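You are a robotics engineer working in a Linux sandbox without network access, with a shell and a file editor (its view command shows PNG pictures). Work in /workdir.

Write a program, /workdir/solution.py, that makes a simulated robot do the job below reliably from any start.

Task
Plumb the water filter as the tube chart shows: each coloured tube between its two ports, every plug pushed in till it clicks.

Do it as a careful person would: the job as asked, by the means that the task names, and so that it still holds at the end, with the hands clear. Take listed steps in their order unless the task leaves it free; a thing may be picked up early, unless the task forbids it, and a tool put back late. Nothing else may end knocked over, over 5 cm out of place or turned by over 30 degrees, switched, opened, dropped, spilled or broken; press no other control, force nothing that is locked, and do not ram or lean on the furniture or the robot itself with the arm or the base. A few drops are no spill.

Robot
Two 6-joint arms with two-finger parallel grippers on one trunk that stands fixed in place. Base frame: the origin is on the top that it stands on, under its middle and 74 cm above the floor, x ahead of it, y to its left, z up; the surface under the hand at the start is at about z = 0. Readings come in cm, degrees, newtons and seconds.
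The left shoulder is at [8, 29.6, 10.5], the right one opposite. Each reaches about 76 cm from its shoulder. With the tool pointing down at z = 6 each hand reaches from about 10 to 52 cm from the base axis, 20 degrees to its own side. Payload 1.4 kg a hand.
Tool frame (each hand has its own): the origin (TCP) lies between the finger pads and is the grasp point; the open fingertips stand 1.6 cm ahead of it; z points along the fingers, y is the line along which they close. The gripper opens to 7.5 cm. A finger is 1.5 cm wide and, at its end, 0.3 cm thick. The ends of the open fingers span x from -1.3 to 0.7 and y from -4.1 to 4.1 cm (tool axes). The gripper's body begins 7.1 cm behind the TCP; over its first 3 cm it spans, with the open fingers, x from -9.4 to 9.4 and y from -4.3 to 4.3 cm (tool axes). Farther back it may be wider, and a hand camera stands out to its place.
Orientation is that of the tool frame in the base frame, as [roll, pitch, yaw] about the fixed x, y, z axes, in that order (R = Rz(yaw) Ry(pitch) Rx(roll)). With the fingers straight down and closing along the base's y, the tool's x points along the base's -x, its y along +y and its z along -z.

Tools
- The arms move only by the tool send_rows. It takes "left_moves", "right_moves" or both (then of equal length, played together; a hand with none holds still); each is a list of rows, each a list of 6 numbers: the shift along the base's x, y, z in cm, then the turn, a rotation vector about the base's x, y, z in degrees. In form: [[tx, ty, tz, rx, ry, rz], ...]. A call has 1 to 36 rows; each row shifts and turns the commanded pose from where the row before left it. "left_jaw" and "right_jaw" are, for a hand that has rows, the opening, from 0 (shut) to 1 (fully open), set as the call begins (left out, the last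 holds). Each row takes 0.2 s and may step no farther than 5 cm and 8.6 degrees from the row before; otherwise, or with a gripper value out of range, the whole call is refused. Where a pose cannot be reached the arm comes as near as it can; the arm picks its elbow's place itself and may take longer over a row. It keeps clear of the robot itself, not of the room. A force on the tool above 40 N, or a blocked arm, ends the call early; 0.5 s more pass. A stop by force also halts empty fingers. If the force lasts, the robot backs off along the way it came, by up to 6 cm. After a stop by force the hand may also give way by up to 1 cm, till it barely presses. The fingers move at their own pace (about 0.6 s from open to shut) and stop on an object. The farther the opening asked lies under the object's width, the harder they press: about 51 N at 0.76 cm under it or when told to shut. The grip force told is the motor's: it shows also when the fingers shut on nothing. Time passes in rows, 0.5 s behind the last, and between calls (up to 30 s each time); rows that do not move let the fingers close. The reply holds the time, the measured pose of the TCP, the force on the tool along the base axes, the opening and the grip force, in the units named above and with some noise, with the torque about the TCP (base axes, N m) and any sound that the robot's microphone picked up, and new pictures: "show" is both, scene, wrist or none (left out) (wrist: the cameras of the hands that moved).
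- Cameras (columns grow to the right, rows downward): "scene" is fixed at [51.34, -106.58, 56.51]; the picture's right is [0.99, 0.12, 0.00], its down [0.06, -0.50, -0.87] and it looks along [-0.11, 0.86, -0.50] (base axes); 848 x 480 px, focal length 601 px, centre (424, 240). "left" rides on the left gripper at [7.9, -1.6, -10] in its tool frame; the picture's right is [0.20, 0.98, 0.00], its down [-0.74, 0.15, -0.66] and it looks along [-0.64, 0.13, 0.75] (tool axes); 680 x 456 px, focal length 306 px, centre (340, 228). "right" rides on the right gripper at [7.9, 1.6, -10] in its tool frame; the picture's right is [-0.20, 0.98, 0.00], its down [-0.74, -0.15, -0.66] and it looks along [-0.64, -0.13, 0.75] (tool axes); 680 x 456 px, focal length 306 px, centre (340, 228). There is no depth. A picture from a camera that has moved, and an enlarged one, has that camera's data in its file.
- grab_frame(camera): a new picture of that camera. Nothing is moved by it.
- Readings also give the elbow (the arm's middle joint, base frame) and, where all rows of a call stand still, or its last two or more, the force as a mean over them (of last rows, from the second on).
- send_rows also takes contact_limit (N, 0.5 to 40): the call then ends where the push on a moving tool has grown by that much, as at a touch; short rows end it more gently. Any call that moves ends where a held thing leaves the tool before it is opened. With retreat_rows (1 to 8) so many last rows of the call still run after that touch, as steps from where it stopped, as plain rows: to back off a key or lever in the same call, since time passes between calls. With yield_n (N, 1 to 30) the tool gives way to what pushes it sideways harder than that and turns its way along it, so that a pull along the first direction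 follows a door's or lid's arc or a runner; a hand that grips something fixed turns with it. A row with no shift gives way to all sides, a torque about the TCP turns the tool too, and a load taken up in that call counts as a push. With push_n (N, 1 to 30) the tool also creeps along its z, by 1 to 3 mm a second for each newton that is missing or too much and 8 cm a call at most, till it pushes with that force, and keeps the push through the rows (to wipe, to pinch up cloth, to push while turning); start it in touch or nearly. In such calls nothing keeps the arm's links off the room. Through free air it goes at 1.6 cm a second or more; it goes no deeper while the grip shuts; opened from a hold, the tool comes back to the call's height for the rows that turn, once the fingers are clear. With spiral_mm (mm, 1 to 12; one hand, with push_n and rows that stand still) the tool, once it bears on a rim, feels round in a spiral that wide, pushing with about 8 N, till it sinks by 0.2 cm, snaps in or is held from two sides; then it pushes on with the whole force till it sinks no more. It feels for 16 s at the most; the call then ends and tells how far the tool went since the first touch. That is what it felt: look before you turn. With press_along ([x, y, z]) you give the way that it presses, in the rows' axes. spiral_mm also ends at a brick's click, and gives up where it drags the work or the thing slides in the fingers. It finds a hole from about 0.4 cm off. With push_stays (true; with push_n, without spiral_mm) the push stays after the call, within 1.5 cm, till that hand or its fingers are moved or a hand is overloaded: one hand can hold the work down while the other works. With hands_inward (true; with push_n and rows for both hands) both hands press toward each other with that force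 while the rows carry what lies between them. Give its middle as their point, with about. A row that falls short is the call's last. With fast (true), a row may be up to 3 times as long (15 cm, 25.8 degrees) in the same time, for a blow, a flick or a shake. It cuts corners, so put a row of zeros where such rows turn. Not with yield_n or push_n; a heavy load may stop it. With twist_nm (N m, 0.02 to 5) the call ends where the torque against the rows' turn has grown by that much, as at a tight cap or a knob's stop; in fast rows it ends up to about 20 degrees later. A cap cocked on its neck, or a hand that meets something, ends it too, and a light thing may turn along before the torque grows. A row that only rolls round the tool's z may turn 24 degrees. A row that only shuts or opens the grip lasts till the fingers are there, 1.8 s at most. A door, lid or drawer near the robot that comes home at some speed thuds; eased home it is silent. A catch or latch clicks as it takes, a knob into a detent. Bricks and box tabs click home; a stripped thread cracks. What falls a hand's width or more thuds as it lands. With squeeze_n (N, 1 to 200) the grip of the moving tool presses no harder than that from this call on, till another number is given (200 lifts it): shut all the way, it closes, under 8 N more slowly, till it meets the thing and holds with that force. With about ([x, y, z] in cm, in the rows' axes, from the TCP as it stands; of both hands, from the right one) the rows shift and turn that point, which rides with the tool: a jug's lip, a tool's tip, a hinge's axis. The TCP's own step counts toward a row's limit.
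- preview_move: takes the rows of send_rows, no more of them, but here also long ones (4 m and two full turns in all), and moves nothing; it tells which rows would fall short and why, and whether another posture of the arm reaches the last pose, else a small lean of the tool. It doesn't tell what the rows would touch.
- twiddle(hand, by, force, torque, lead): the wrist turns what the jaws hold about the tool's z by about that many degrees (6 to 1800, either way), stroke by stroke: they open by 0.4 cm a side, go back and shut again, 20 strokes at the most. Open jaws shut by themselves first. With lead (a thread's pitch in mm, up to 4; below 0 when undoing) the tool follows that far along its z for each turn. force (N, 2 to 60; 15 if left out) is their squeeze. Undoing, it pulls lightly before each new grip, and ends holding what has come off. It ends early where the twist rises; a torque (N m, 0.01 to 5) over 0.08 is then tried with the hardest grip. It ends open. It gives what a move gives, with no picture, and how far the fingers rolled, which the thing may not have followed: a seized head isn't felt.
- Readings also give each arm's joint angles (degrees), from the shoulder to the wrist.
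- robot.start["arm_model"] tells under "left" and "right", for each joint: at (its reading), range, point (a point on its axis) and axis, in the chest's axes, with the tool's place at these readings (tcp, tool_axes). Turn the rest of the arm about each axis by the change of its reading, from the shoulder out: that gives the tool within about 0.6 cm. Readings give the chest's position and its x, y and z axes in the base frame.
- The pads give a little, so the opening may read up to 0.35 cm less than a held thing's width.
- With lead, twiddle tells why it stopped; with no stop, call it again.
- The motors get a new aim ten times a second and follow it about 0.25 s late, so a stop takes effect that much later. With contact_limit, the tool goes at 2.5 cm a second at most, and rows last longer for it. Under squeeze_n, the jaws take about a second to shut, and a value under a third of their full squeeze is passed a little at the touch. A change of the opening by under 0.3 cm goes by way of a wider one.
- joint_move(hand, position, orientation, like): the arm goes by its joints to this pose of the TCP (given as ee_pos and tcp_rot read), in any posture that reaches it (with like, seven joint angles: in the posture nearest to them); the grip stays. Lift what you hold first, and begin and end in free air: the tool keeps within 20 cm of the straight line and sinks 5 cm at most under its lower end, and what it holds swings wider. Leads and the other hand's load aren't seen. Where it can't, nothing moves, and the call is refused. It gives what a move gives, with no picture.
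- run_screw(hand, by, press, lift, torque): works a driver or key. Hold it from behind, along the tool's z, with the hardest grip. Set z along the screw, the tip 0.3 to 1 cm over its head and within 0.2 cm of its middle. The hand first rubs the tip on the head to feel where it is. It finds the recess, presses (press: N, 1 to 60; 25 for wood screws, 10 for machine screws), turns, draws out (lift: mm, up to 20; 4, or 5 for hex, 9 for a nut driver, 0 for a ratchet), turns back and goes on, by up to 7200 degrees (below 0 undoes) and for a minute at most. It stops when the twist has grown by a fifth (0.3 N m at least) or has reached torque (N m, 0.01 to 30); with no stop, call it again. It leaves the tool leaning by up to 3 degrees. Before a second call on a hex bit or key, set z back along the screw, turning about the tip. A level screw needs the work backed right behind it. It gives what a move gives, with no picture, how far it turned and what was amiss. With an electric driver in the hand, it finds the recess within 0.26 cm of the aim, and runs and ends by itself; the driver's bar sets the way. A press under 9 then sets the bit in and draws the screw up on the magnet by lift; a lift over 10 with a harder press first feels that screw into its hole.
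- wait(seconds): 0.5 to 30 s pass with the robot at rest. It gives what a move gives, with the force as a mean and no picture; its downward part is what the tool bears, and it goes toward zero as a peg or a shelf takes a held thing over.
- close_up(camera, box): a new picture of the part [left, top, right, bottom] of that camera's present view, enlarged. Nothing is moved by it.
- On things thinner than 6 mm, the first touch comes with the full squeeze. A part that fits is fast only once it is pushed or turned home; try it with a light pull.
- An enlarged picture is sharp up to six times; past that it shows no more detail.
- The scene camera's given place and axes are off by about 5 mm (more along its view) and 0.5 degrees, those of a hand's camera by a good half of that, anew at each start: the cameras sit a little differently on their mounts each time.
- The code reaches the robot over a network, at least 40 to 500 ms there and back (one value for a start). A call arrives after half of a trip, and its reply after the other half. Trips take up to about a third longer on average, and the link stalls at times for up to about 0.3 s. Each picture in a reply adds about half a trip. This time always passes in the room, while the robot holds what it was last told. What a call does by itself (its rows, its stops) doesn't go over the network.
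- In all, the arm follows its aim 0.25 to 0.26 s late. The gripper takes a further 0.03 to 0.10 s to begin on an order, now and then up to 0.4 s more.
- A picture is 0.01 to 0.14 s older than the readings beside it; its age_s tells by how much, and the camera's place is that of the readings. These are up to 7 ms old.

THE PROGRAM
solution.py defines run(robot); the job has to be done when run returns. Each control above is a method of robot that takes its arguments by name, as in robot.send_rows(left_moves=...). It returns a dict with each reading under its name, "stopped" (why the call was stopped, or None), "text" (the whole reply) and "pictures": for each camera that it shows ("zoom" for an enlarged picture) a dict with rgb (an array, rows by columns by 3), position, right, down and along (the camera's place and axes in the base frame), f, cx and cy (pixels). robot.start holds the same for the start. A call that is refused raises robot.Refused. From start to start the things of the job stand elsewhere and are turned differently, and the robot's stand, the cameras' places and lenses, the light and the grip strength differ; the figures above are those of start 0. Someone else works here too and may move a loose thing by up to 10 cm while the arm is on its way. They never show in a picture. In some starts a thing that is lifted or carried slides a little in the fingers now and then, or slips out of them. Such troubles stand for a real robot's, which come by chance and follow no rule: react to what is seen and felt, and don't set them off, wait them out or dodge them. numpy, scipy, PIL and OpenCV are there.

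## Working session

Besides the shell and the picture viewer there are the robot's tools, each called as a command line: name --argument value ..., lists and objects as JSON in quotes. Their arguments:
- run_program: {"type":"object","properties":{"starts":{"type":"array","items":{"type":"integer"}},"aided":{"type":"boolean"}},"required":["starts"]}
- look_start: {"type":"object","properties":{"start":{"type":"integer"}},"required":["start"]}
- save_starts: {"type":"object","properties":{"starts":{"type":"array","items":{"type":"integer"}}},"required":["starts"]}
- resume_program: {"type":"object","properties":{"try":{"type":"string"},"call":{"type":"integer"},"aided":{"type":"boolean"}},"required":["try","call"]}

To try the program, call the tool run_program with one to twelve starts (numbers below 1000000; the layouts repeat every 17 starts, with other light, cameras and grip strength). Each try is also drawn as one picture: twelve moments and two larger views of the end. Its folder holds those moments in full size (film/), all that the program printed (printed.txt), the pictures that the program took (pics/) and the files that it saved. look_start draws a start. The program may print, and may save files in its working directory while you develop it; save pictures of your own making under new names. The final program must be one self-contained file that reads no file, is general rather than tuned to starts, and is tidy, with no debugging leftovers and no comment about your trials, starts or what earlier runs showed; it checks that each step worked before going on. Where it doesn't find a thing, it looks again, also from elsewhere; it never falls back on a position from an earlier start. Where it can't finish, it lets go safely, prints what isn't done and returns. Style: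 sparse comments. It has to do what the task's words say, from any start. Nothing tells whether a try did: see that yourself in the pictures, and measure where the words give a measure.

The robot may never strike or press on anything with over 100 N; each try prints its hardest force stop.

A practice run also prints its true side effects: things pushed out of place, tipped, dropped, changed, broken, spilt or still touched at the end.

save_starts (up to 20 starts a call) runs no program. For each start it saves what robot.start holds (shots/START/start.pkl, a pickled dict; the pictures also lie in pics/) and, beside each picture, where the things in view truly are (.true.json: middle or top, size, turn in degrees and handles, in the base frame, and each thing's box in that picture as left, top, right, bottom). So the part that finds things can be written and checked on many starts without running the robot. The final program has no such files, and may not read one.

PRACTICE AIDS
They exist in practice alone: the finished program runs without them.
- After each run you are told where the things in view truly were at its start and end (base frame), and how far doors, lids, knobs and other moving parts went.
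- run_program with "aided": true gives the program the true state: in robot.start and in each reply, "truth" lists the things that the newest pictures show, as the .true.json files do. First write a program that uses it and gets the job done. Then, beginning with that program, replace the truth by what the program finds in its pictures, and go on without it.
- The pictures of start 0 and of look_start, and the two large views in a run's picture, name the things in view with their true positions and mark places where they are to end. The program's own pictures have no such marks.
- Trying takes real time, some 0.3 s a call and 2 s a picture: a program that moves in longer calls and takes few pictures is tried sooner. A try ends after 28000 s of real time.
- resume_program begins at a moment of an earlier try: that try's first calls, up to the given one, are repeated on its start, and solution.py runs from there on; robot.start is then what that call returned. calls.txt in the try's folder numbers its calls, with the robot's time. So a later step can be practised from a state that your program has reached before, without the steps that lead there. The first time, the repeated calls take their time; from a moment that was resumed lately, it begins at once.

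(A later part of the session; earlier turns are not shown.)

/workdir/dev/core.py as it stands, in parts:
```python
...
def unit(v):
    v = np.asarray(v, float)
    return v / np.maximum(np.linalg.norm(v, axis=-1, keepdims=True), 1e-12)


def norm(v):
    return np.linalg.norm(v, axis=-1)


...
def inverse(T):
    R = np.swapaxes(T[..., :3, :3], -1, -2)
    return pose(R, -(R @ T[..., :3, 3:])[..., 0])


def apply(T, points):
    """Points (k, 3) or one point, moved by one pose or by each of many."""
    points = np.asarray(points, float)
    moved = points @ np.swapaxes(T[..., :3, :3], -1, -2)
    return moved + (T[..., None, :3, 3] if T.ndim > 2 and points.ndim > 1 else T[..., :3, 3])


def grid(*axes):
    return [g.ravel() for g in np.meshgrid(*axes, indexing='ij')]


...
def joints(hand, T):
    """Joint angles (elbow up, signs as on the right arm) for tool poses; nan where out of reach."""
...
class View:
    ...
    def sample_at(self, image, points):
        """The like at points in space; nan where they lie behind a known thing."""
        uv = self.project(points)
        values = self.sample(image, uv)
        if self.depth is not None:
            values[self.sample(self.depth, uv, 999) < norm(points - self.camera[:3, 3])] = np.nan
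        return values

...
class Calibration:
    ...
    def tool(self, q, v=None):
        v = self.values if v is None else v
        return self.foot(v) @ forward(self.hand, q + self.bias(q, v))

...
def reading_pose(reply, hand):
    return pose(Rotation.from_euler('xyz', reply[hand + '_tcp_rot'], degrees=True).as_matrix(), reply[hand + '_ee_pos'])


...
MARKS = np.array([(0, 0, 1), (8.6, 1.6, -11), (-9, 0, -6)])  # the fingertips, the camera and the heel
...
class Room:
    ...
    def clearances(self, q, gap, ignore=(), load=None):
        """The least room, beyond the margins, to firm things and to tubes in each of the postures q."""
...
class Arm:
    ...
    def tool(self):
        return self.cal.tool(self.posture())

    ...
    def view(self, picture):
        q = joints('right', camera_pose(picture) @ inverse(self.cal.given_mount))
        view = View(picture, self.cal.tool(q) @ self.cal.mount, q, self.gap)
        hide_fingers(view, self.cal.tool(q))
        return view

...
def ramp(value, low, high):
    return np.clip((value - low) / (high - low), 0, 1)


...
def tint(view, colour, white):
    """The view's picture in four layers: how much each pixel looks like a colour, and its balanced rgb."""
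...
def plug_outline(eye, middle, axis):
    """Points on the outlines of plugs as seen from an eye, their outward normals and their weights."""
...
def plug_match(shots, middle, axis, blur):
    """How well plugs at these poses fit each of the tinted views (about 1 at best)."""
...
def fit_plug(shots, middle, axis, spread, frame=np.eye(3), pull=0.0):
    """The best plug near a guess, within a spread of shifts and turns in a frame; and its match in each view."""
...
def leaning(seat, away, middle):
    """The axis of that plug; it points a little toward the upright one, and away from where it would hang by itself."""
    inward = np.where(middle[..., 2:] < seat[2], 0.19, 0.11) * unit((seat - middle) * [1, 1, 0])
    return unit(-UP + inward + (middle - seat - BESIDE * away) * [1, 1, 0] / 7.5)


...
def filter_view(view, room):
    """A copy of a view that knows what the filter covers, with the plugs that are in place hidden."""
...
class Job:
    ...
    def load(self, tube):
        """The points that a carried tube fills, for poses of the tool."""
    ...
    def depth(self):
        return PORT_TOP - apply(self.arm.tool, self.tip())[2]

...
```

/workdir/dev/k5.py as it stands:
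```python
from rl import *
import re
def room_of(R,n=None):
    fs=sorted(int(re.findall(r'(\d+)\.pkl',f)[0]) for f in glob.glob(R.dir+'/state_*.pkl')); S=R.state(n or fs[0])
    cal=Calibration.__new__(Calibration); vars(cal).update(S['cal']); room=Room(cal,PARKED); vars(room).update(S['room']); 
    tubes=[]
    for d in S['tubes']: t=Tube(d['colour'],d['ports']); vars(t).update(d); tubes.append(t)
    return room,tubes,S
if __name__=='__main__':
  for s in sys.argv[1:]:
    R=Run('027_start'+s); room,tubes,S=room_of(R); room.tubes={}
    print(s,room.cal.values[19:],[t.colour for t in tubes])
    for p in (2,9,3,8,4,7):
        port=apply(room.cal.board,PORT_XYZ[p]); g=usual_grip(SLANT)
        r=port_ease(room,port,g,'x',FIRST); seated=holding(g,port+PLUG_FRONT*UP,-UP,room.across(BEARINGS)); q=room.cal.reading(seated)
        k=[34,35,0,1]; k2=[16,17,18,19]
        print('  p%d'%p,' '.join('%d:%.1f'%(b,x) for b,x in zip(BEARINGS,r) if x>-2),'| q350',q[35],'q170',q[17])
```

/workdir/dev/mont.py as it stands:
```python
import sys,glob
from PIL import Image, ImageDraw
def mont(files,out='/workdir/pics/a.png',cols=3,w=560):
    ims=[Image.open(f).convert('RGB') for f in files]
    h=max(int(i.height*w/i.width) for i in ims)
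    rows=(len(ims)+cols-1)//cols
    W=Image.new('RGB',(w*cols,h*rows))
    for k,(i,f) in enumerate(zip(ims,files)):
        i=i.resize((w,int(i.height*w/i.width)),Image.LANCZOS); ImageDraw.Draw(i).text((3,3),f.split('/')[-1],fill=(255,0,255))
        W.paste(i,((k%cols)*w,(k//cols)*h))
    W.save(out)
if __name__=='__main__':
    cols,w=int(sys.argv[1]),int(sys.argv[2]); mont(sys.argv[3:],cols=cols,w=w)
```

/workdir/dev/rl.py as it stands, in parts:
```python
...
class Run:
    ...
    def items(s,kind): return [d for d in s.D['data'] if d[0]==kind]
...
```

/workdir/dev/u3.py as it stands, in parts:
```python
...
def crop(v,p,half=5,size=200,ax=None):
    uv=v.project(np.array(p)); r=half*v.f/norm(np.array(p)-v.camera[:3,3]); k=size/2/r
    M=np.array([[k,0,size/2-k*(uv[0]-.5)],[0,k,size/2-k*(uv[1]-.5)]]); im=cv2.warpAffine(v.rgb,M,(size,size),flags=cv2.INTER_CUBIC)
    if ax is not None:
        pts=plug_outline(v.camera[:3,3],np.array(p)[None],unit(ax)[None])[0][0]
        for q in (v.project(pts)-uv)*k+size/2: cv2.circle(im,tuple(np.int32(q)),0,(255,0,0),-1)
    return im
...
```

View /workdir/pics/a.png

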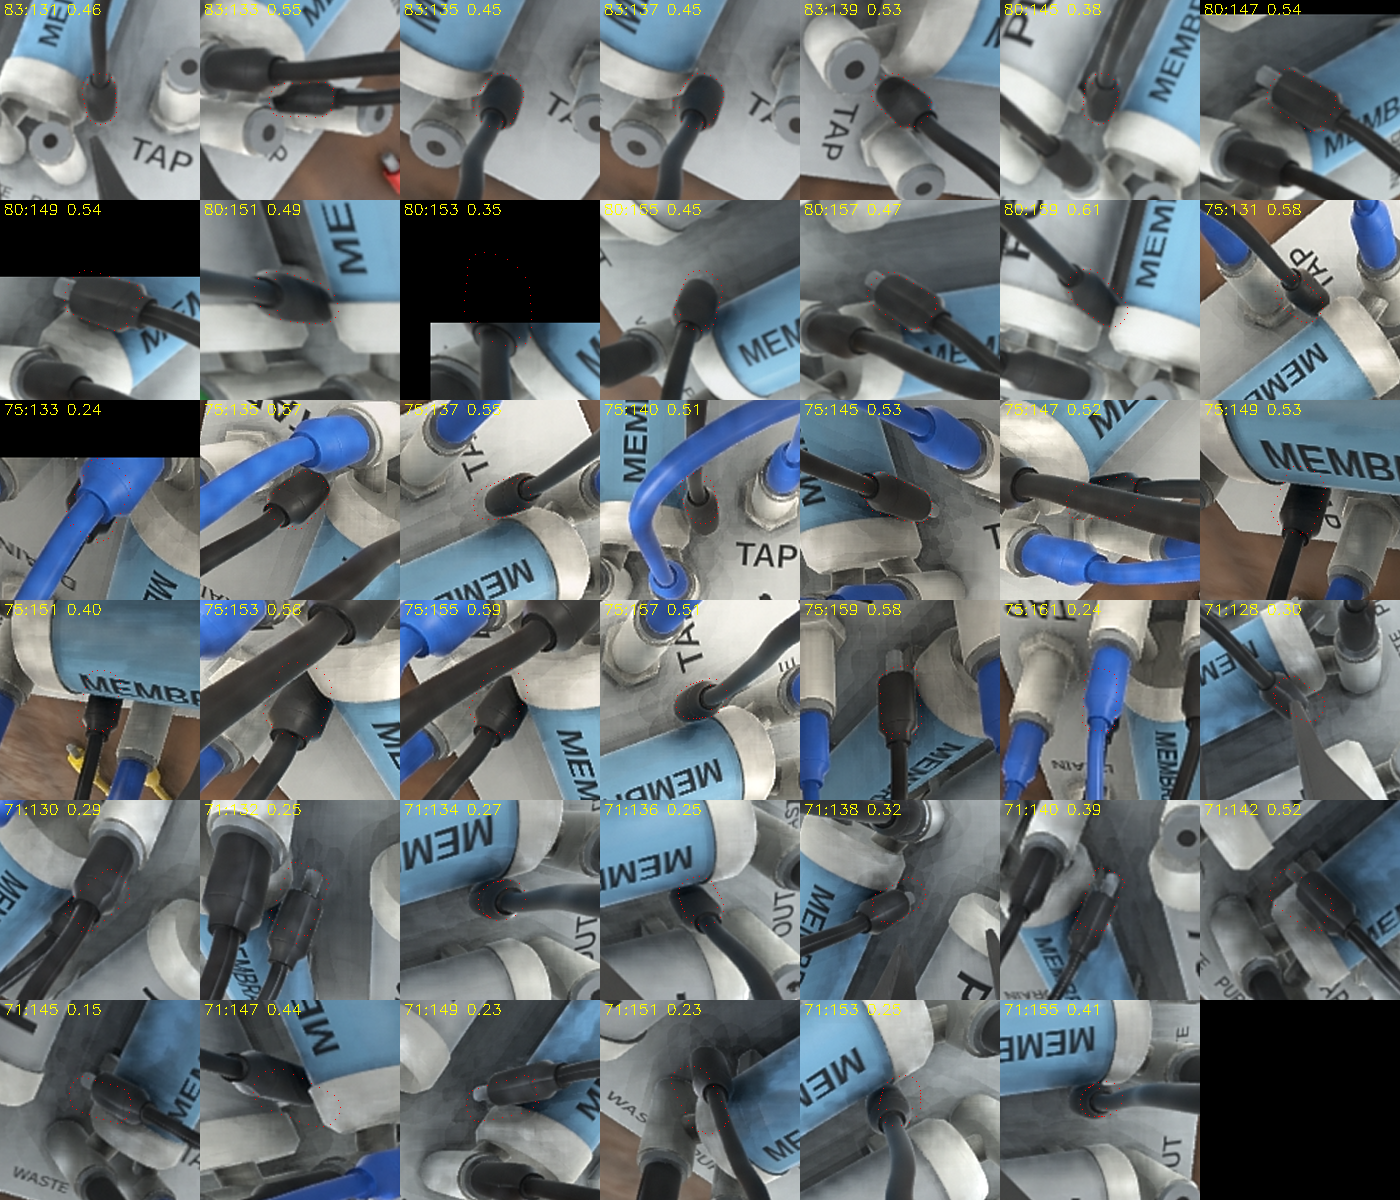

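```bash
cd /workdir/dev; export OMP_NUM_THREADS=1 OPENBLAS_NUM_THREADS=1; cat > u4.py <<'EOF'
from u3 import *
C=[('83',129,139,(32.3,-42.8,4.85),(-.1,-.02,-1)),('83',150,154,(32.87,-40.13,8.69),(-.07,.2,-.98)),('70',70,74,(37.01,-43.39,4.78),(.21,.08,-.97)),
('80',143,159,(30.53,-36.9,5.6),(-.04,.39,-.92)),('80',169,173,(29.84,-40.5,8.24),(-.05,.03,-1)),('74',65,71,(50.2,-25.6,5.6),(.05,-.36,-.93)),
('75',129,137,(45.42,-30.62,5.02),(0,-.2,-.98)),('75',143,165,(45.8,-30.2,5.0),(0,-.18,-.98)),('75',177,214,(45.75,-30.2,4.8),(0,-.18,-.98)),('75',262,272,(39.38,-32.9,5.15),(-.07,-.22,-.97)),('75',286,290,(38.02,-30.74,8.75),(-.07,-.03,-1)),
('71',126,234,(37.1,-26.6,5.3),(-.35,.05,-.93))]
out=[]
for s,a,b,p,ax in C:
    R=Run('034_start'+s); room,tubes,S=room_of(R,a); t=[t for t in tubes if t.colour=='black'][0]
    ns=[n for n in R.vs if a<n<=b]; vs={n:filter_view(R.view(n),room) for n in ns}
    shots=[]
    for v in vs.values():
        L=tint(v,'black',R.white); val=L[...,1:].max(2); L[...,0]*=ramp(np.log(val+1e-3),np.log(.7),np.log(.22)); shots.append((v,L))
    m,ax2,sc=fit_plug(shots,np.array(p),unit(ax),[.3,.3,.3,5,5,5]); m,ax2,sc=fit_plug(shots,m,ax2,[.1,.1,.1,3,3,3])
    vi,vo=[],[]
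    for v,L in shots:
        pts,nm,w=plug_outline(v.camera[:3,3],m[None],ax2[None]); i,o=(v.sample_at(L,pts+k*.25*nm)[0][w[0]>.5][:,1:].max(1) for k in (-1,1)); vi+=list(i); vo+=list(o)
    print(s,a,len(ns),m,ax2,'board',apply(inverse(room.cal.board),m),'white',R.white,'in',np.nanpercentile(vi,[10,50,90]),'out',np.nanpercentile(vo,[10,30,50,90]))
    H=[(h[1],[k[0] for k in h[2]],h[4],h[5]) for h in R.items('hanging_plug') if a<h[1]<=b]
    for v in vs.values(): v.depth=v.depth.astype(np.float32); v.truth=None
    out.append(dict(s=s,a=a,room=room,white=R.white,vs=vs,true=(m,ax2),H=H))
pickle.dump(out,open('/tmp/low.pkl','wb'))
EOF
python3 u4.py | sed -E 's/\[ +/[/g; s/ +/ /g'
```

```text
83 129 5 [32.23 -42.86 4.59] [-0.25 0.01 -0.97] board [-5.78 -13.99 4.59] white [175.72 180.31 181.65] in [0.23 0.31 0.65] out [0.46 0.58 0.67 0.91]
83 150 2 [32.67 -40.26 9.06] [-0.33 0.19 -0.92] board [-5.26 -11.41 9.06] white [175.72 180.31 181.65] in [0.29 0.36 1.03] out [0.36 0.59 0.87 1.11]
70 70 2 [36.75 -43.36 4.77] [0.43 -0.03 -0.9 ] board [3.84 -17.39 4.77] white [177.96 181.69 176.43] in [0.21 0.26 0.82] out [0.5 0.72 0.76 0.88]
80 143 8 [30.57 -36.92 5.77] [-0.01 0.4 -0.92] board [-4.82 -8.11 5.77] white [175.43 181.42 181.42] in [0.24 0.3 0.47] out [0.36 0.44 0.56 0.87]
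80 169 2 [29.84 -40.51 8.28] [-0.03 0.03 -1. ] board [-5.38 -12.07 8.28] white [175.43 181.42 181.42] in [0.25 0.34 0.88] out [0.39 0.71 0.84 1.26]
74 65 3 [50.21 -25.64 5.64] [-0. -0.5 -0.87] board [-4.48 -13.55 5.64] white [170.06 167.52 158.81] in [0.21 0.29 0.45] out [0.47 0.54 0.63 0.86]
75 129 4 [45.36 -30.55 4.98] [-0.13 -0.12 -0.98] board [-4.97 -13.82 4.98] white [167.67 167.24 160.81] in [0.24 0.33 0.51] out [0.53 0.63 0.74 1.14]
75 143 11 [45.83 -30.1 4.88] [-0.01 -0.18 -0.98] board [-4.32 -13.91 4.88] white [167.67 167.24 160.81] in [0.17 0.32 0.82] out [0.34 0.53 0.65 0.96]
75 177 17 [45.74 -30.2 4.71] [-0.03 -0.15 -0.99] board [-4.26 -13.66 4.71] white [167.67 167.24 160.81] in [0.16 0.28 0.63] out [0.34 0.48 0.55 0.85]
75 262 5 [39.4 -32.89 5.16] [-0.08 -0.22 -0.97] board [-5.02 -13.92 5.16] white [167.67 167.24 160.81] in [0.23 0.31 0.45] out [0.45 0.55 0.65 0.92]
75 286 2 [38.02 -30.8 8.78] [-0.07 0.07 -1. ] board [-4.66 -11.45 8.78] white [167.67 167.24 160.81] in [0.2 0.3 0.39] out [0.58 0.71 0.87 1.1 ]
71 126 52 [35.73 -26.93 2.95] [-0.59 -0.05 -0.8 ] board [-5.94 -7.25 2.95] white [173.09 180.58 181.53] in [0.23 0.43 0.65] out [0.29 0.39 0.48 0.77]
```

```bash
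cd /workdir/dev; export OMP_NUM_THREADS=1 OPENBLAS_NUM_THREADS=1; cat > u5.py <<'EOF'
from u3 import *
D=pickle.load(open('/tmp/low.pkl','rb'))
tiles=[]
for d in D:
    seat,away,length,rest=d['H'][0][2]; shots=[]
    for v in list(d['vs'].values())[:30]:
        L=tint(v,'black',d['white']); val=L[...,1:].max(2); L[...,0]*=ramp(np.log(val+1e-3),np.log(.6),np.log(.27)); shots.append((v,L))
    p=np.array([37.1,-26.6,5.3]) if d['s']=='71' else d['true'][0]
    M=p+np.stack(grid(*[np.arange(-1,1.01,.125)]*3),1); sc=plug_match(shots,M,leaning(seat,away,M),.25).mean(0); m=M[sc.argmax()]
    m2,ax,s2=fit_plug(shots,m,leaning(seat,away,m),[.1,.1,.1,3,3,3],pull=.004)
    print(d['s'],d['a'],m,m2,ax,leaning(seat,away,m),'%.2f'%s2.mean(),apply(inverse(d['room'].cal.board),m2)); d['true']=(m2,ax)
    if d['s']=='71':
        for n,v in list(d['vs'].items())[::4]: tiles.append(crop(v,m2,3,ax=ax))
pickle.dump(D,open('/tmp/low.pkl','wb'))
while len(tiles)%7: tiles.append(tiles[0]*0)
cv2.imwrite('/workdir/pics/a.png',np.vstack([np.hstack(tiles[i:i+7]) for i in range(0,len(tiles),7)])[...,::-1])
EOF
python3 u5.py | sed -E 's/\[ +/[/g; s/ +/ /g'
```

```text
83 129 [32.23 -42.86 4.84] [32.21 -42.83 4.72] [-0.16 -0.03 -0.99] [-0.09 -0.07 -0.99] 0.52 [-5.79 -13.96 4.72]
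83 150 [32.8 -40.14 8.69] [32.91 -40.09 8.73] [-0.06 0.19 -0.98] [-0.01 0.18 -0.98] 0.47 [-5.02 -11.24 8.73]
70 70 [37.13 -43.48 4.77] [37.13 -43.43 4.76] [0.15 0.08 -0.99] [0.18 0.08 -0.98] 0.64 [4.21 -17.44 4.76]
80 143 [30.57 -36.92 5.9 ] [30.57 -36.93 5.84] [-0.04 0.44 -0.9 ] [-0.03 0.45 -0.89] 0.48 [-4.82 -8.11 5.84]
80 169 [29.84 -40.63 8.4 ] [29.83 -40.54 8.35] [-0.04 0.04 -1. ] [-0.02 0.08 -1. ] 0.57 [-5.39 -12.1 8.35]
74 65 [50.21 -25.51 5.64] [50.22 -25.53 5.63] [0.06 -0.31 -0.95] [0.16 -0.33 -0.93] 0.56 [-4.4 -13.48 5.63]
75 129 [45.49 -30.68 4.85] [45.52 -30.66 4.85] [0.06 -0.21 -0.98] [0.1 -0.24 -0.97] 0.40 [-4.96 -14.01 4.85]
75 143 [45.83 -30.1 4.75] [45.83 -30.09 4.82] [0.02 -0.18 -0.98] [0.14 -0.19 -0.97] 0.42 [-4.32 -13.91 4.82]
75 177 [45.62 -30.2 4.59] [45.72 -30.19 4.62] [-0. -0.16 -0.99] [0.1 -0.17 -0.98] 0.41 [-4.26 -13.64 4.62]
75 262 [39.4 -32.89 5.16] [39.39 -32.91 5.16] [-0.05 -0.22 -0.97] [0.04 -0.25 -0.97] 0.58 [-5.04 -13.93 5.16]
75 286 [38.02 -30.8 8.78] [38.02 -30.87 8.72] [-0.07 0.02 -1. ] [-0.06 -0.04 -1. ] 0.61 [-4.7 -11.5 8.72]
71 126 [37.35 -26.6 5.42] [37.36 -26.59 5.4 ] [-0.32 0.05 -0.95] [-0.31 0.07 -0.95] 0.31 [-4.49 -8.07 5.4 ]
```

View /workdir/pics/a.png

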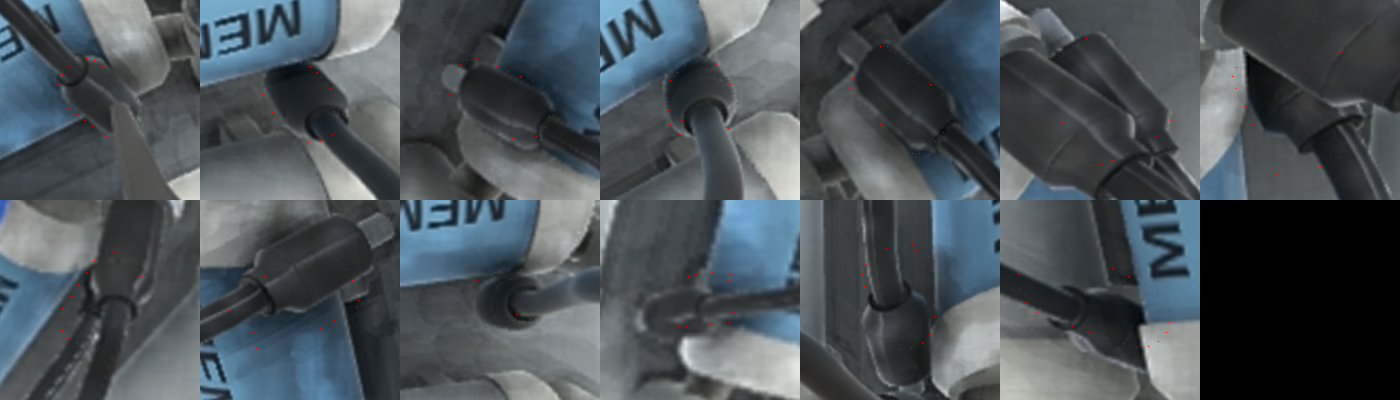

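```bash
cd /workdir/dev; export OMP_NUM_THREADS=1 OPENBLAS_NUM_THREADS=1; cat > u6.py <<'EOF'
from u3 import *
import time
D=pickle.load(open('/tmp/low.pkl','rb'))
def mk(kind):
    def f(view,white):
        rgb=cv2.GaussianBlur(view.rgb.astype(np.float32),(0,0),0.6)/np.float32(white)
        h,s,v=cv2.split(cv2.cvtColor(rgb,cv2.COLOR_RGB2HSV))
        if kind=='old': like=np.clip(1.15-np.hypot(s/.42,np.maximum(v-.4,0)/.45),0,1)
        elif kind[0]=='lin': like=np.clip(1.15-np.hypot(s/kind[3],np.maximum(v-kind[1],0)/kind[2]),0,1)
        elif kind[0]=='log': like=np.clip(1.15-np.hypot(s/kind[3],np.maximum(np.log(v/kind[1]+1e-3),0)/kind[2]),0,1)
        L=np.dstack([like,rgb]).astype(np.float32); L[view.hidden>0]=np.nan; return L
    return f
def evaluate(f,hp=hanging_plug,verbose=False):
    T,F=[],[]; per={}
    for d in D:
        L={n:f(v,d['white']) for n,v in d['vs'].items()}
        for n,ns,args,res in d['H']:
            p=hp([(d['vs'][k],L[k]) for k in ns],d['room'],*args); e=norm(p[0]-d['true'][0]); aimed=norm(args[3]-d['true'][0])<1.6
            (T if e<.9 else F).append((p[2],aimed,e))
            if aimed: per.setdefault(d['s'],[]).append('%.2f%s'%(p[2],'' if e<.9 else 'x'))
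            if verbose: print(d['s'],n,len(ns),aimed,p[0],'%.2f e %.1f'%(p[2],e))
    T,F=np.array(T),np.array(F)
    print('true',len(T),'aimed',int(T[:,1].sum()),np.percentile(T[T[:,1]>0,0],[0,25,50,100]),'err %.2f'%T[:,2].mean(),'| false',len(F),'aimed',int(F[:,1].sum()),np.sort(F[:,0])[::-1][:5]); print('    ',' | '.join(k+' '+' '.join(v) for k,v in per.items()),flush=True)
if __name__=='__main__':
    for kind in eval(sys.argv[1]):
        t=time.time(); print(kind,end=' '); evaluate(mk(kind))
EOF
(python3 u6.py "['old',('lin',.3,.35,.42),('lin',.25,.35,.5)]" > /tmp/a.txt &) ; python3 u6.py "[('log',.27,.75,.5),('log',.23,.85,.5),('log',.3,.6,.5)]"; sleep 2; cat /tmp/a.txt
```

```text
('log', 0.27, 0.75, 0.5) true 42 aimed 18 [0.27 0.47 0.54 0.72] err 0.26 | false 14 aimed 4 [0.46 0.45 0.45 0.44 0.43]
     83 0.63 0.52 | 70 0.67 | 80 0.47 0.50 0.60 | 75 0.57 0.58 0.51 0.27 0.61 0.61 0.72 0.64 | 71 0.39 0.39 0.48 0.30 0.46x 0.45x 0.42x 0.43x
('log', 0.23, 0.85, 0.5) true 41 aimed 18 [0.26 0.45 0.51 0.66] err 0.28 | false 15 aimed 4 [0.46 0.45 0.44 0.44 0.44]
     83 0.59 0.46 | 70 0.62 | 80 0.45 0.46 0.55 | 75 0.51 0.55 0.51 0.26 0.59 0.59 0.66 0.61 | 71 0.37 0.36 0.46 0.30 0.46x 0.43x 0.44x 0.44x
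('log', 0.3, 0.6, 0.5) true 41 aimed 17 [0.31 0.49 0.6  0.75] err 0.25 | false 15 aimed 5 [0.46 0.45 0.45 0.45 0.43]
     83 0.65 0.54 | 70 0.68 | 80 0.49 0.52 0.60 | 75 0.60 0.60 0.53 0.21x 0.63 0.63 0.75 0.64 | 71 0.41 0.41 0.49 0.31 0.46x 0.45x 0.43x 0.43x
old true 26 aimed 16 [0.35 0.39 0.47 0.65] err 0.22 | false 30 aimed 6 [0.44 0.44 0.42 0.4  0.39]
     83 0.49 0.56 | 70 0.58 | 80 0.35 0.42 0.59 | 75 0.55 0.46 0.40 0.28x 0.49 0.43 0.60 0.65 | 71 0.30x 0.35 0.38 0.34x 0.35x 0.38 0.39x 0.37x
('lin', 0.3, 0.35, 0.42) true 39 aimed 17 [0.36 0.47 0.56 0.73] err 0.27 | false 17 aimed 5 [0.44 0.42 0.42 0.41 0.41]
     83 0.62 0.56 | 70 0.69 | 80 0.43 0.49 0.62 | 75 0.60 0.55 0.50 0.24x 0.60 0.59 0.73 0.66 | 71 0.36 0.39 0.47 0.30x 0.41x 0.45 0.41x 0.42x
('lin', 0.25, 0.35, 0.5) true 40 aimed 17 [0.28 0.46 0.57 0.73] err 0.24 | false 16 aimed 5 [0.45 0.44 0.44 0.44 0.42]
     83 0.63 0.53 | 70 0.68 | 80 0.46 0.50 0.61 | 75 0.59 0.57 0.52 0.22x 0.60 0.61 0.73 0.64 | 71 0.38 0.40 0.46 0.28 0.44x 0.44x 0.42x 0.42x
```

```bash
cd /workdir/dev; export OMP_NUM_THREADS=1 OPENBLAS_NUM_THREADS=1; python3 -c "
from u6 import *
evaluate(mk(('lin',.28,.35,.45)),verbose=True)" | sed -E 's/\[ +/[/g; s/ +/ /g' | awk '$NF>0.5'
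```

```text
75 133 2 False [43.71 -29.27 8.13] 0.26 e 4.0
75 181 2 False [45.68 -30.03 6.56] 0.42 e 2.0
75 183 3 False [42. -28.42 8.38] 0.44 e 5.6
75 187 2 True [42.34 -31.24 6.44] 0.23 e 4.0
75 195 2 False [43. -30.36 8.44] 0.41 e 4.7
71 130 2 False [37.47 -26.91 7.05] 0.28 e 1.7
71 138 2 False [37.21 -26.88 6.11] 0.26 e 0.8
71 151 2 True [37.57 -26.48 4.85] 0.40 e 0.6
71 157 2 False [36.83 -28.17 7.91] 0.33 e 3.0
71 174 2 True [40.52 -27.77 8.88] 0.29 e 4.9
71 178 2 False [41.92 -30.17 4.88] 0.19 e 5.8
71 191 2 False [40.89 -25.98 8.59] 0.25 e 4.8
71 195 2 True [36.7 -27.02 4.62] 0.43 e 1.1
71 197 3 True [36.81 -27. 4.77] 0.45 e 0.9
71 201 2 False [36.09 -27.22 5.26] 0.18 e 1.4
71 205 2 False [36.84 -26.78 4.9 ] 0.25 e 0.7
71 218 2 False [36.67 -26.73 4.61] 0.33 e 1.1
71 222 2 True [36.64 -26.87 4.54] 0.41 e 1.1
71 224 3 True [36.67 -26.77 4.61] 0.43 e 1.1
71 228 2 False [37.25 -26.95 6.06] 0.29 e 0.8
71 232 2 False [37.42 -29.38 8.4 ] 0.43 e 4.1
71 234 3 False [37.41 -29.39 8.4 ] 0.42 e 4.1
```

```bash
cd /workdir/dev; export OMP_NUM_THREADS=1 OPENBLAS_NUM_THREADS=1; cat > u7.py <<'EOF'
from k5 import *
for name,n0,a,b in (('034_start75',202,216,230),('033_start71',699,709,725)):
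  R=Run(name); room,tubes,S=room_of(R,n0); B=inverse(room.cal.board); prev=None
  for n,k,r in R.D['rows']:
    if a<=n<=b:
        q=joints('right',reading_pose(r,'right')); T=B@room.cal.tool(q)
        cl={c:'%.1f'%room.clearances(q,r['right_grip_width'],[k for k in room.tubes if k!=c])[0,1] for c in ('blue','green','black')}
        print(n,len(k['right_moves']),T[:3,3],'cam',apply(T,MARKS[1]),'z',T[:3,2],'q',q.round(),r['right_wrist_force'],r['right_grip_width'],cl)
EOF
python3 u7.py | sed -E 's/\[ +/[/g; s/ +/ /g'; cat pm.py | head -20; ls ../runs/034_start75/film
```

```text
216 16 [-12. -15.65 14.62] cam [-10.52 -15.74 28.6 ] z [0.53 0.1 -0.84] q [-31. 22. 85. 80. 56. 76.] [-0.4, -0.1, 0.6] 2.98 {'blue': '2.5', 'green': '37.0', 'black': '5.1'}
218 12 [-4.03 -14.09 10.49] cam [-2.49 -14.2 24.46] z [0.53 0.09 -0.84] q [-18. 20. 97. 61. 57. 93.] [-0.1, -2.2, 3.4] 2.96 {'blue': '-1.5', 'green': '35.8', 'black': '-0.7'}
219 3 [-3.79 -13.84 10.31] cam [-2.26 -13.92 24.28] z [0.53 0.09 -0.84] q [-18. 20. 97. 60. 57. 93.] [0.1, -5.2, 5.8] 2.93 {'blue': '-1.3', 'green': '35.7', 'black': '-0.9'}
220 3 [-3.43 -13. 9.62] cam [-1.75 -13.41 23.57] z [0.52 0.12 -0.85] q [-17. 21. 98. 60. 57. 93.] [0.5, -1.4, 2.8] 0.53 {'blue': '-1.8', 'green': '35.6', 'black': '-0.9'}
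221 8 [-4.43 -11.74 12.77] cam [-2.24 -12.94 26.6 ] z [0.49 0.16 -0.86] q [-17. 18. 93. 71. 58. 93.] [2.8, -0.6, -3.6] 0.53 {'blue': '-1.6', 'green': '35.6', 'black': '-1.1'}
222 4 [-4.4 -11.43 12.9 ] cam [-2.36 -12.65 26.75] z [0.5 0.16 -0.85] q [-17. 18. 95. 70. 57. 94.] [6.1, -4.5, -5.5] 0.53 {'blue': '-1.7', 'green': '35.6', 'black': '-0.9'}
223 3 [-4.37 -11.29 13.04] cam [-2.5 -12.49 26.92] z [0.51 0.16 -0.85] q [-17. 17. 95. 70. 57. 94.] [6.9, -6.1, -7.0] 0.53 {'blue': '-1.6', 'green': '35.6', 'black': '-0.8'}
224 3 [-4.2 -11.12 13.07] cam [-2.57 -12.34 26.98] z [0.52 0.16 -0.84] q [-17. 17. 96. 69. 56. 94.] [7.0, -8.0, -7.5] 0.53 {'blue': '-1.4', 'green': '35.6', 'black': '-1.0'}
225 3 [-4.18 -11.73 12.98] cam [-2.65 -12.61 26.93] z [0.53 0.13 -0.84] q [-18. 17. 96. 67. 56. 94.] [8.5, -7.6, -8.7] 2.74 {'blue': '-1.1', 'green': '35.6', 'black': '-0.9'}
226 9 [-8.65 -10.89 14.62] cam [-7.77 -12.99 28.49] z [0.56 0.22 -0.8 ] q [-26. 18. 94. 80. 52. 82.] [4.1, -0.4, -6.6] 3.03 {'blue': '-0.5', 'green': '36.3', 'black': '-0.4'}
227 8 [-11.14 -7.54 13.92] cam [-12.26 -6.07 27.85] z [0.65 0.12 -0.75] q [-30. 8. 109. 70. 47. 64.] [15.4, -4.0, -2.5] 3.01 {'blue': '3.2', 'green': '36.0', 'black': '0.6'}
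229 36 [4. -4.74 19.49] cam [6.83 7.68 25.43] z [-0.02 -0.45 -0.89] q [22. 23. 61. 87. 113. 63.] [-0.8, 0.7, 0.4] 3.03 {'blue': '11.9', 'green': '31.4', 'black': '4.1'}
230 7 [3.28 -10.18 15.88] cam [5.03 2.91 20.68] z [-0.02 -0.53 -0.85] q [17. 23. 70. 72. 115. 49.] [0.1, 0.2, -0.3] 3.03 {'blue': '7.0', 'green': '32.0', 'black': '2.2'}
709 11 [-1.52 -7.86 11.39] cam [-1.43 -6.11 25.34] z [-0.39 -0.58 -0.71] q [33. 30. 87. 83. 128. -61.] [1.4, 1.3, 2.0] 3.01 {'blue': '5.9', 'green': '-0.9', 'black': '4.2'}
711 9 [-5.36 -12.74 9.37] cam [-4.85 -11.62 23.37] z [-0.41 -0.55 -0.73] q [23. 25. 98. 71. 130. -73.] [-1.6, 10.3, 3.7] 3.02 {'blue': '0.3', 'green': '-2.0', 'black': '0.4'}
712 4 [-5.82 -13.3 9.39] cam [-5.43 -12.13 23.39] z [-0.41 -0.55 -0.73] q [22. 24. 99. 70. 130. -74.] [-2.6, 12.5, 4.2] 3.0 {'blue': '0.0', 'green': '-1.6', 'black': '-0.3'}
713 3 [-6.29 -14.08 9.74] cam [-5.78 -12.54 23.7 ] z [-0.42 -0.56 -0.71] q [21. 24. 99. 70. 132. -74.] [-1.9, 11.1, 4.6] 2.98 {'blue': '-0.3', 'green': '-2.1', 'black': '-0.8'}
714 3 [-6.29 -14.08 9.71] cam [-5.66 -12.52 23.67] z [-0.43 -0.56 -0.71] q [21. 25. 99. 70. 132. -74.] [-2.9, 10.5, 4.4] 2.98 {'blue': '-0.3', 'green': '-2.0', 'black': '-0.7'}
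715 3 [-7.27 -14.97 10.28] cam [-6.17 -12.97 24.15] z [-0.46 -0.58 -0.67] q [20. 25. 99. 71. 134. -74.] [-1.7, 4.5, 2.9] 0.54 {'blue': '-0.5', 'green': '-2.8', 'black': '-1.3'}
716 8 [-6.81 -14.28 14.02] cam [-6.02 -13.31 28.02] z [-0.46 -0.51 -0.72] q [20. 23. 90. 83. 130. -73.] [-0.9, -1.7, -5.5] 0.54 {'blue': '-0.6', 'green': '-3.0', 'black': '-1.3'}
717 3 [-6.06 -13.42 14.05] cam [-5.6 -12.66 28.07] z [-0.44 -0.51 -0.74] q [21. 23. 89. 83. 128. -73.] [0.5, -2.0, -6.4] 0.54 {'blue': '-0.2', 'green': '-2.1', 'black': '-1.0'}
718 3 [-5.94 -13.34 14.05] cam [-5.8 -12.57 28.08] z [-0.42 -0.51 -0.75] q [21. 22. 90. 82. 128. -73.] [1.1, -0.9, -7.4] 0.54 {'blue': '-0.1', 'green': '-2.1', 'black': '-0.9'}
719 3 [-5.92 -13.29 13.91] cam [-5.92 -12.46 27.94] z [-0.41 -0.51 -0.75] q [21. 22. 90. 81. 128. -73.] [2.9, 0.0, -4.3] 0.54 {'blue': '-0.2', 'green': '-2.1', 'black': '-0.9'}
720 3 [-5.91 -13.29 13.9 ] cam [-5.86 -12.52 27.93] z [-0.41 -0.51 -0.75] q [21. 22. 90. 81. 128. -73.] [3.2, -0.1, -4.0] 3.03 {'blue': '-0.7', 'green': '-2.1', 'black': '-0.2'}
721 8 [-4.53 -10.98 14.1 ] cam [-4.44 -10.14 28.13] z [-0.42 -0.51 -0.75] q [26. 24. 87. 85. 127. -68.] [0.0, -4.7, -9.0] 3.01 {'blue': '1.7', 'green': '-2.3', 'black': '0.4'}
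722 21 [-13.2 -2.58 16.18] cam [-16.04 -6.79 29.29] z [-0.12 -0.28 -0.95] q [30. -13. 112. 83. 106. -82.] [4.9, -4.4, -15.4] 3.02 {'blue': '9.1', 'green': '3.3', 'black': '6.0'}
724 34 [-11.39 -3.49 29.87] cam [-22.21 2.44 36.61] z [0.21 -0.58 -0.79] q [32. -12. 81. 88. 122. -25.] [-0.2, -0.3, -0.4] 3.01 {'blue': '15.9', 'green': '10.5', 'black': '9.6'}
725 22 [1.58 -8.13 25.86] cam [7.09 3.82 30.8 ] z [0.08 -0.64 -0.77] q [21. 5. 72. 79. 124. 97.] [-0.3, 0.5, -0.3] 3.01 {'blue': '11.1', 'green': '2.1', 'black': '7.8'}
# pm.py RUN:n RUN:n ... : pictures from several runs, with crest lines
from rl import *
from mont import mont
fs=[];C={}
for a in sys.argv[1:]:
    name,n=a.split(':'); n=int(n); name=name if '_' in name else '027_start'+name
    R=C.setdefault(name,None) or Run(name); C[name]=R
    n=min((k for k in R.vs if k>=n)); B=flat_pose(*R.D['values'][19:])
    v=R.view(n); im=v.rgb[...,::-1].copy(); P=apply(B,PORT_XYZ)
    for k,(u,p) in enumerate(zip(v.project(P),P)):
        if abs(u).max()<2000: cv2.circle(im,tuple(np.int32(u)),2,(255,0,255),-1); cv2.putText(im,'%d'%k,tuple(np.int32(u+8)),0,.4,(255,0,255))
    fs.append('/tmp/pv%s_%d.png'%(name[-2:],n)); cv2.imwrite(fs[-1],im)
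mont(fs,cols=2 if len(fs)<=4 else 3,w=680 if len(fs)<=4 else 520)
00_0s.png
01_30s.png
02_83s.png
03_114s.png
04_146s.png
05_184s.png
06_248s.png
07_313s.png
08_395s.png
09_489s.png
10_651s.png
11_786s.png
```

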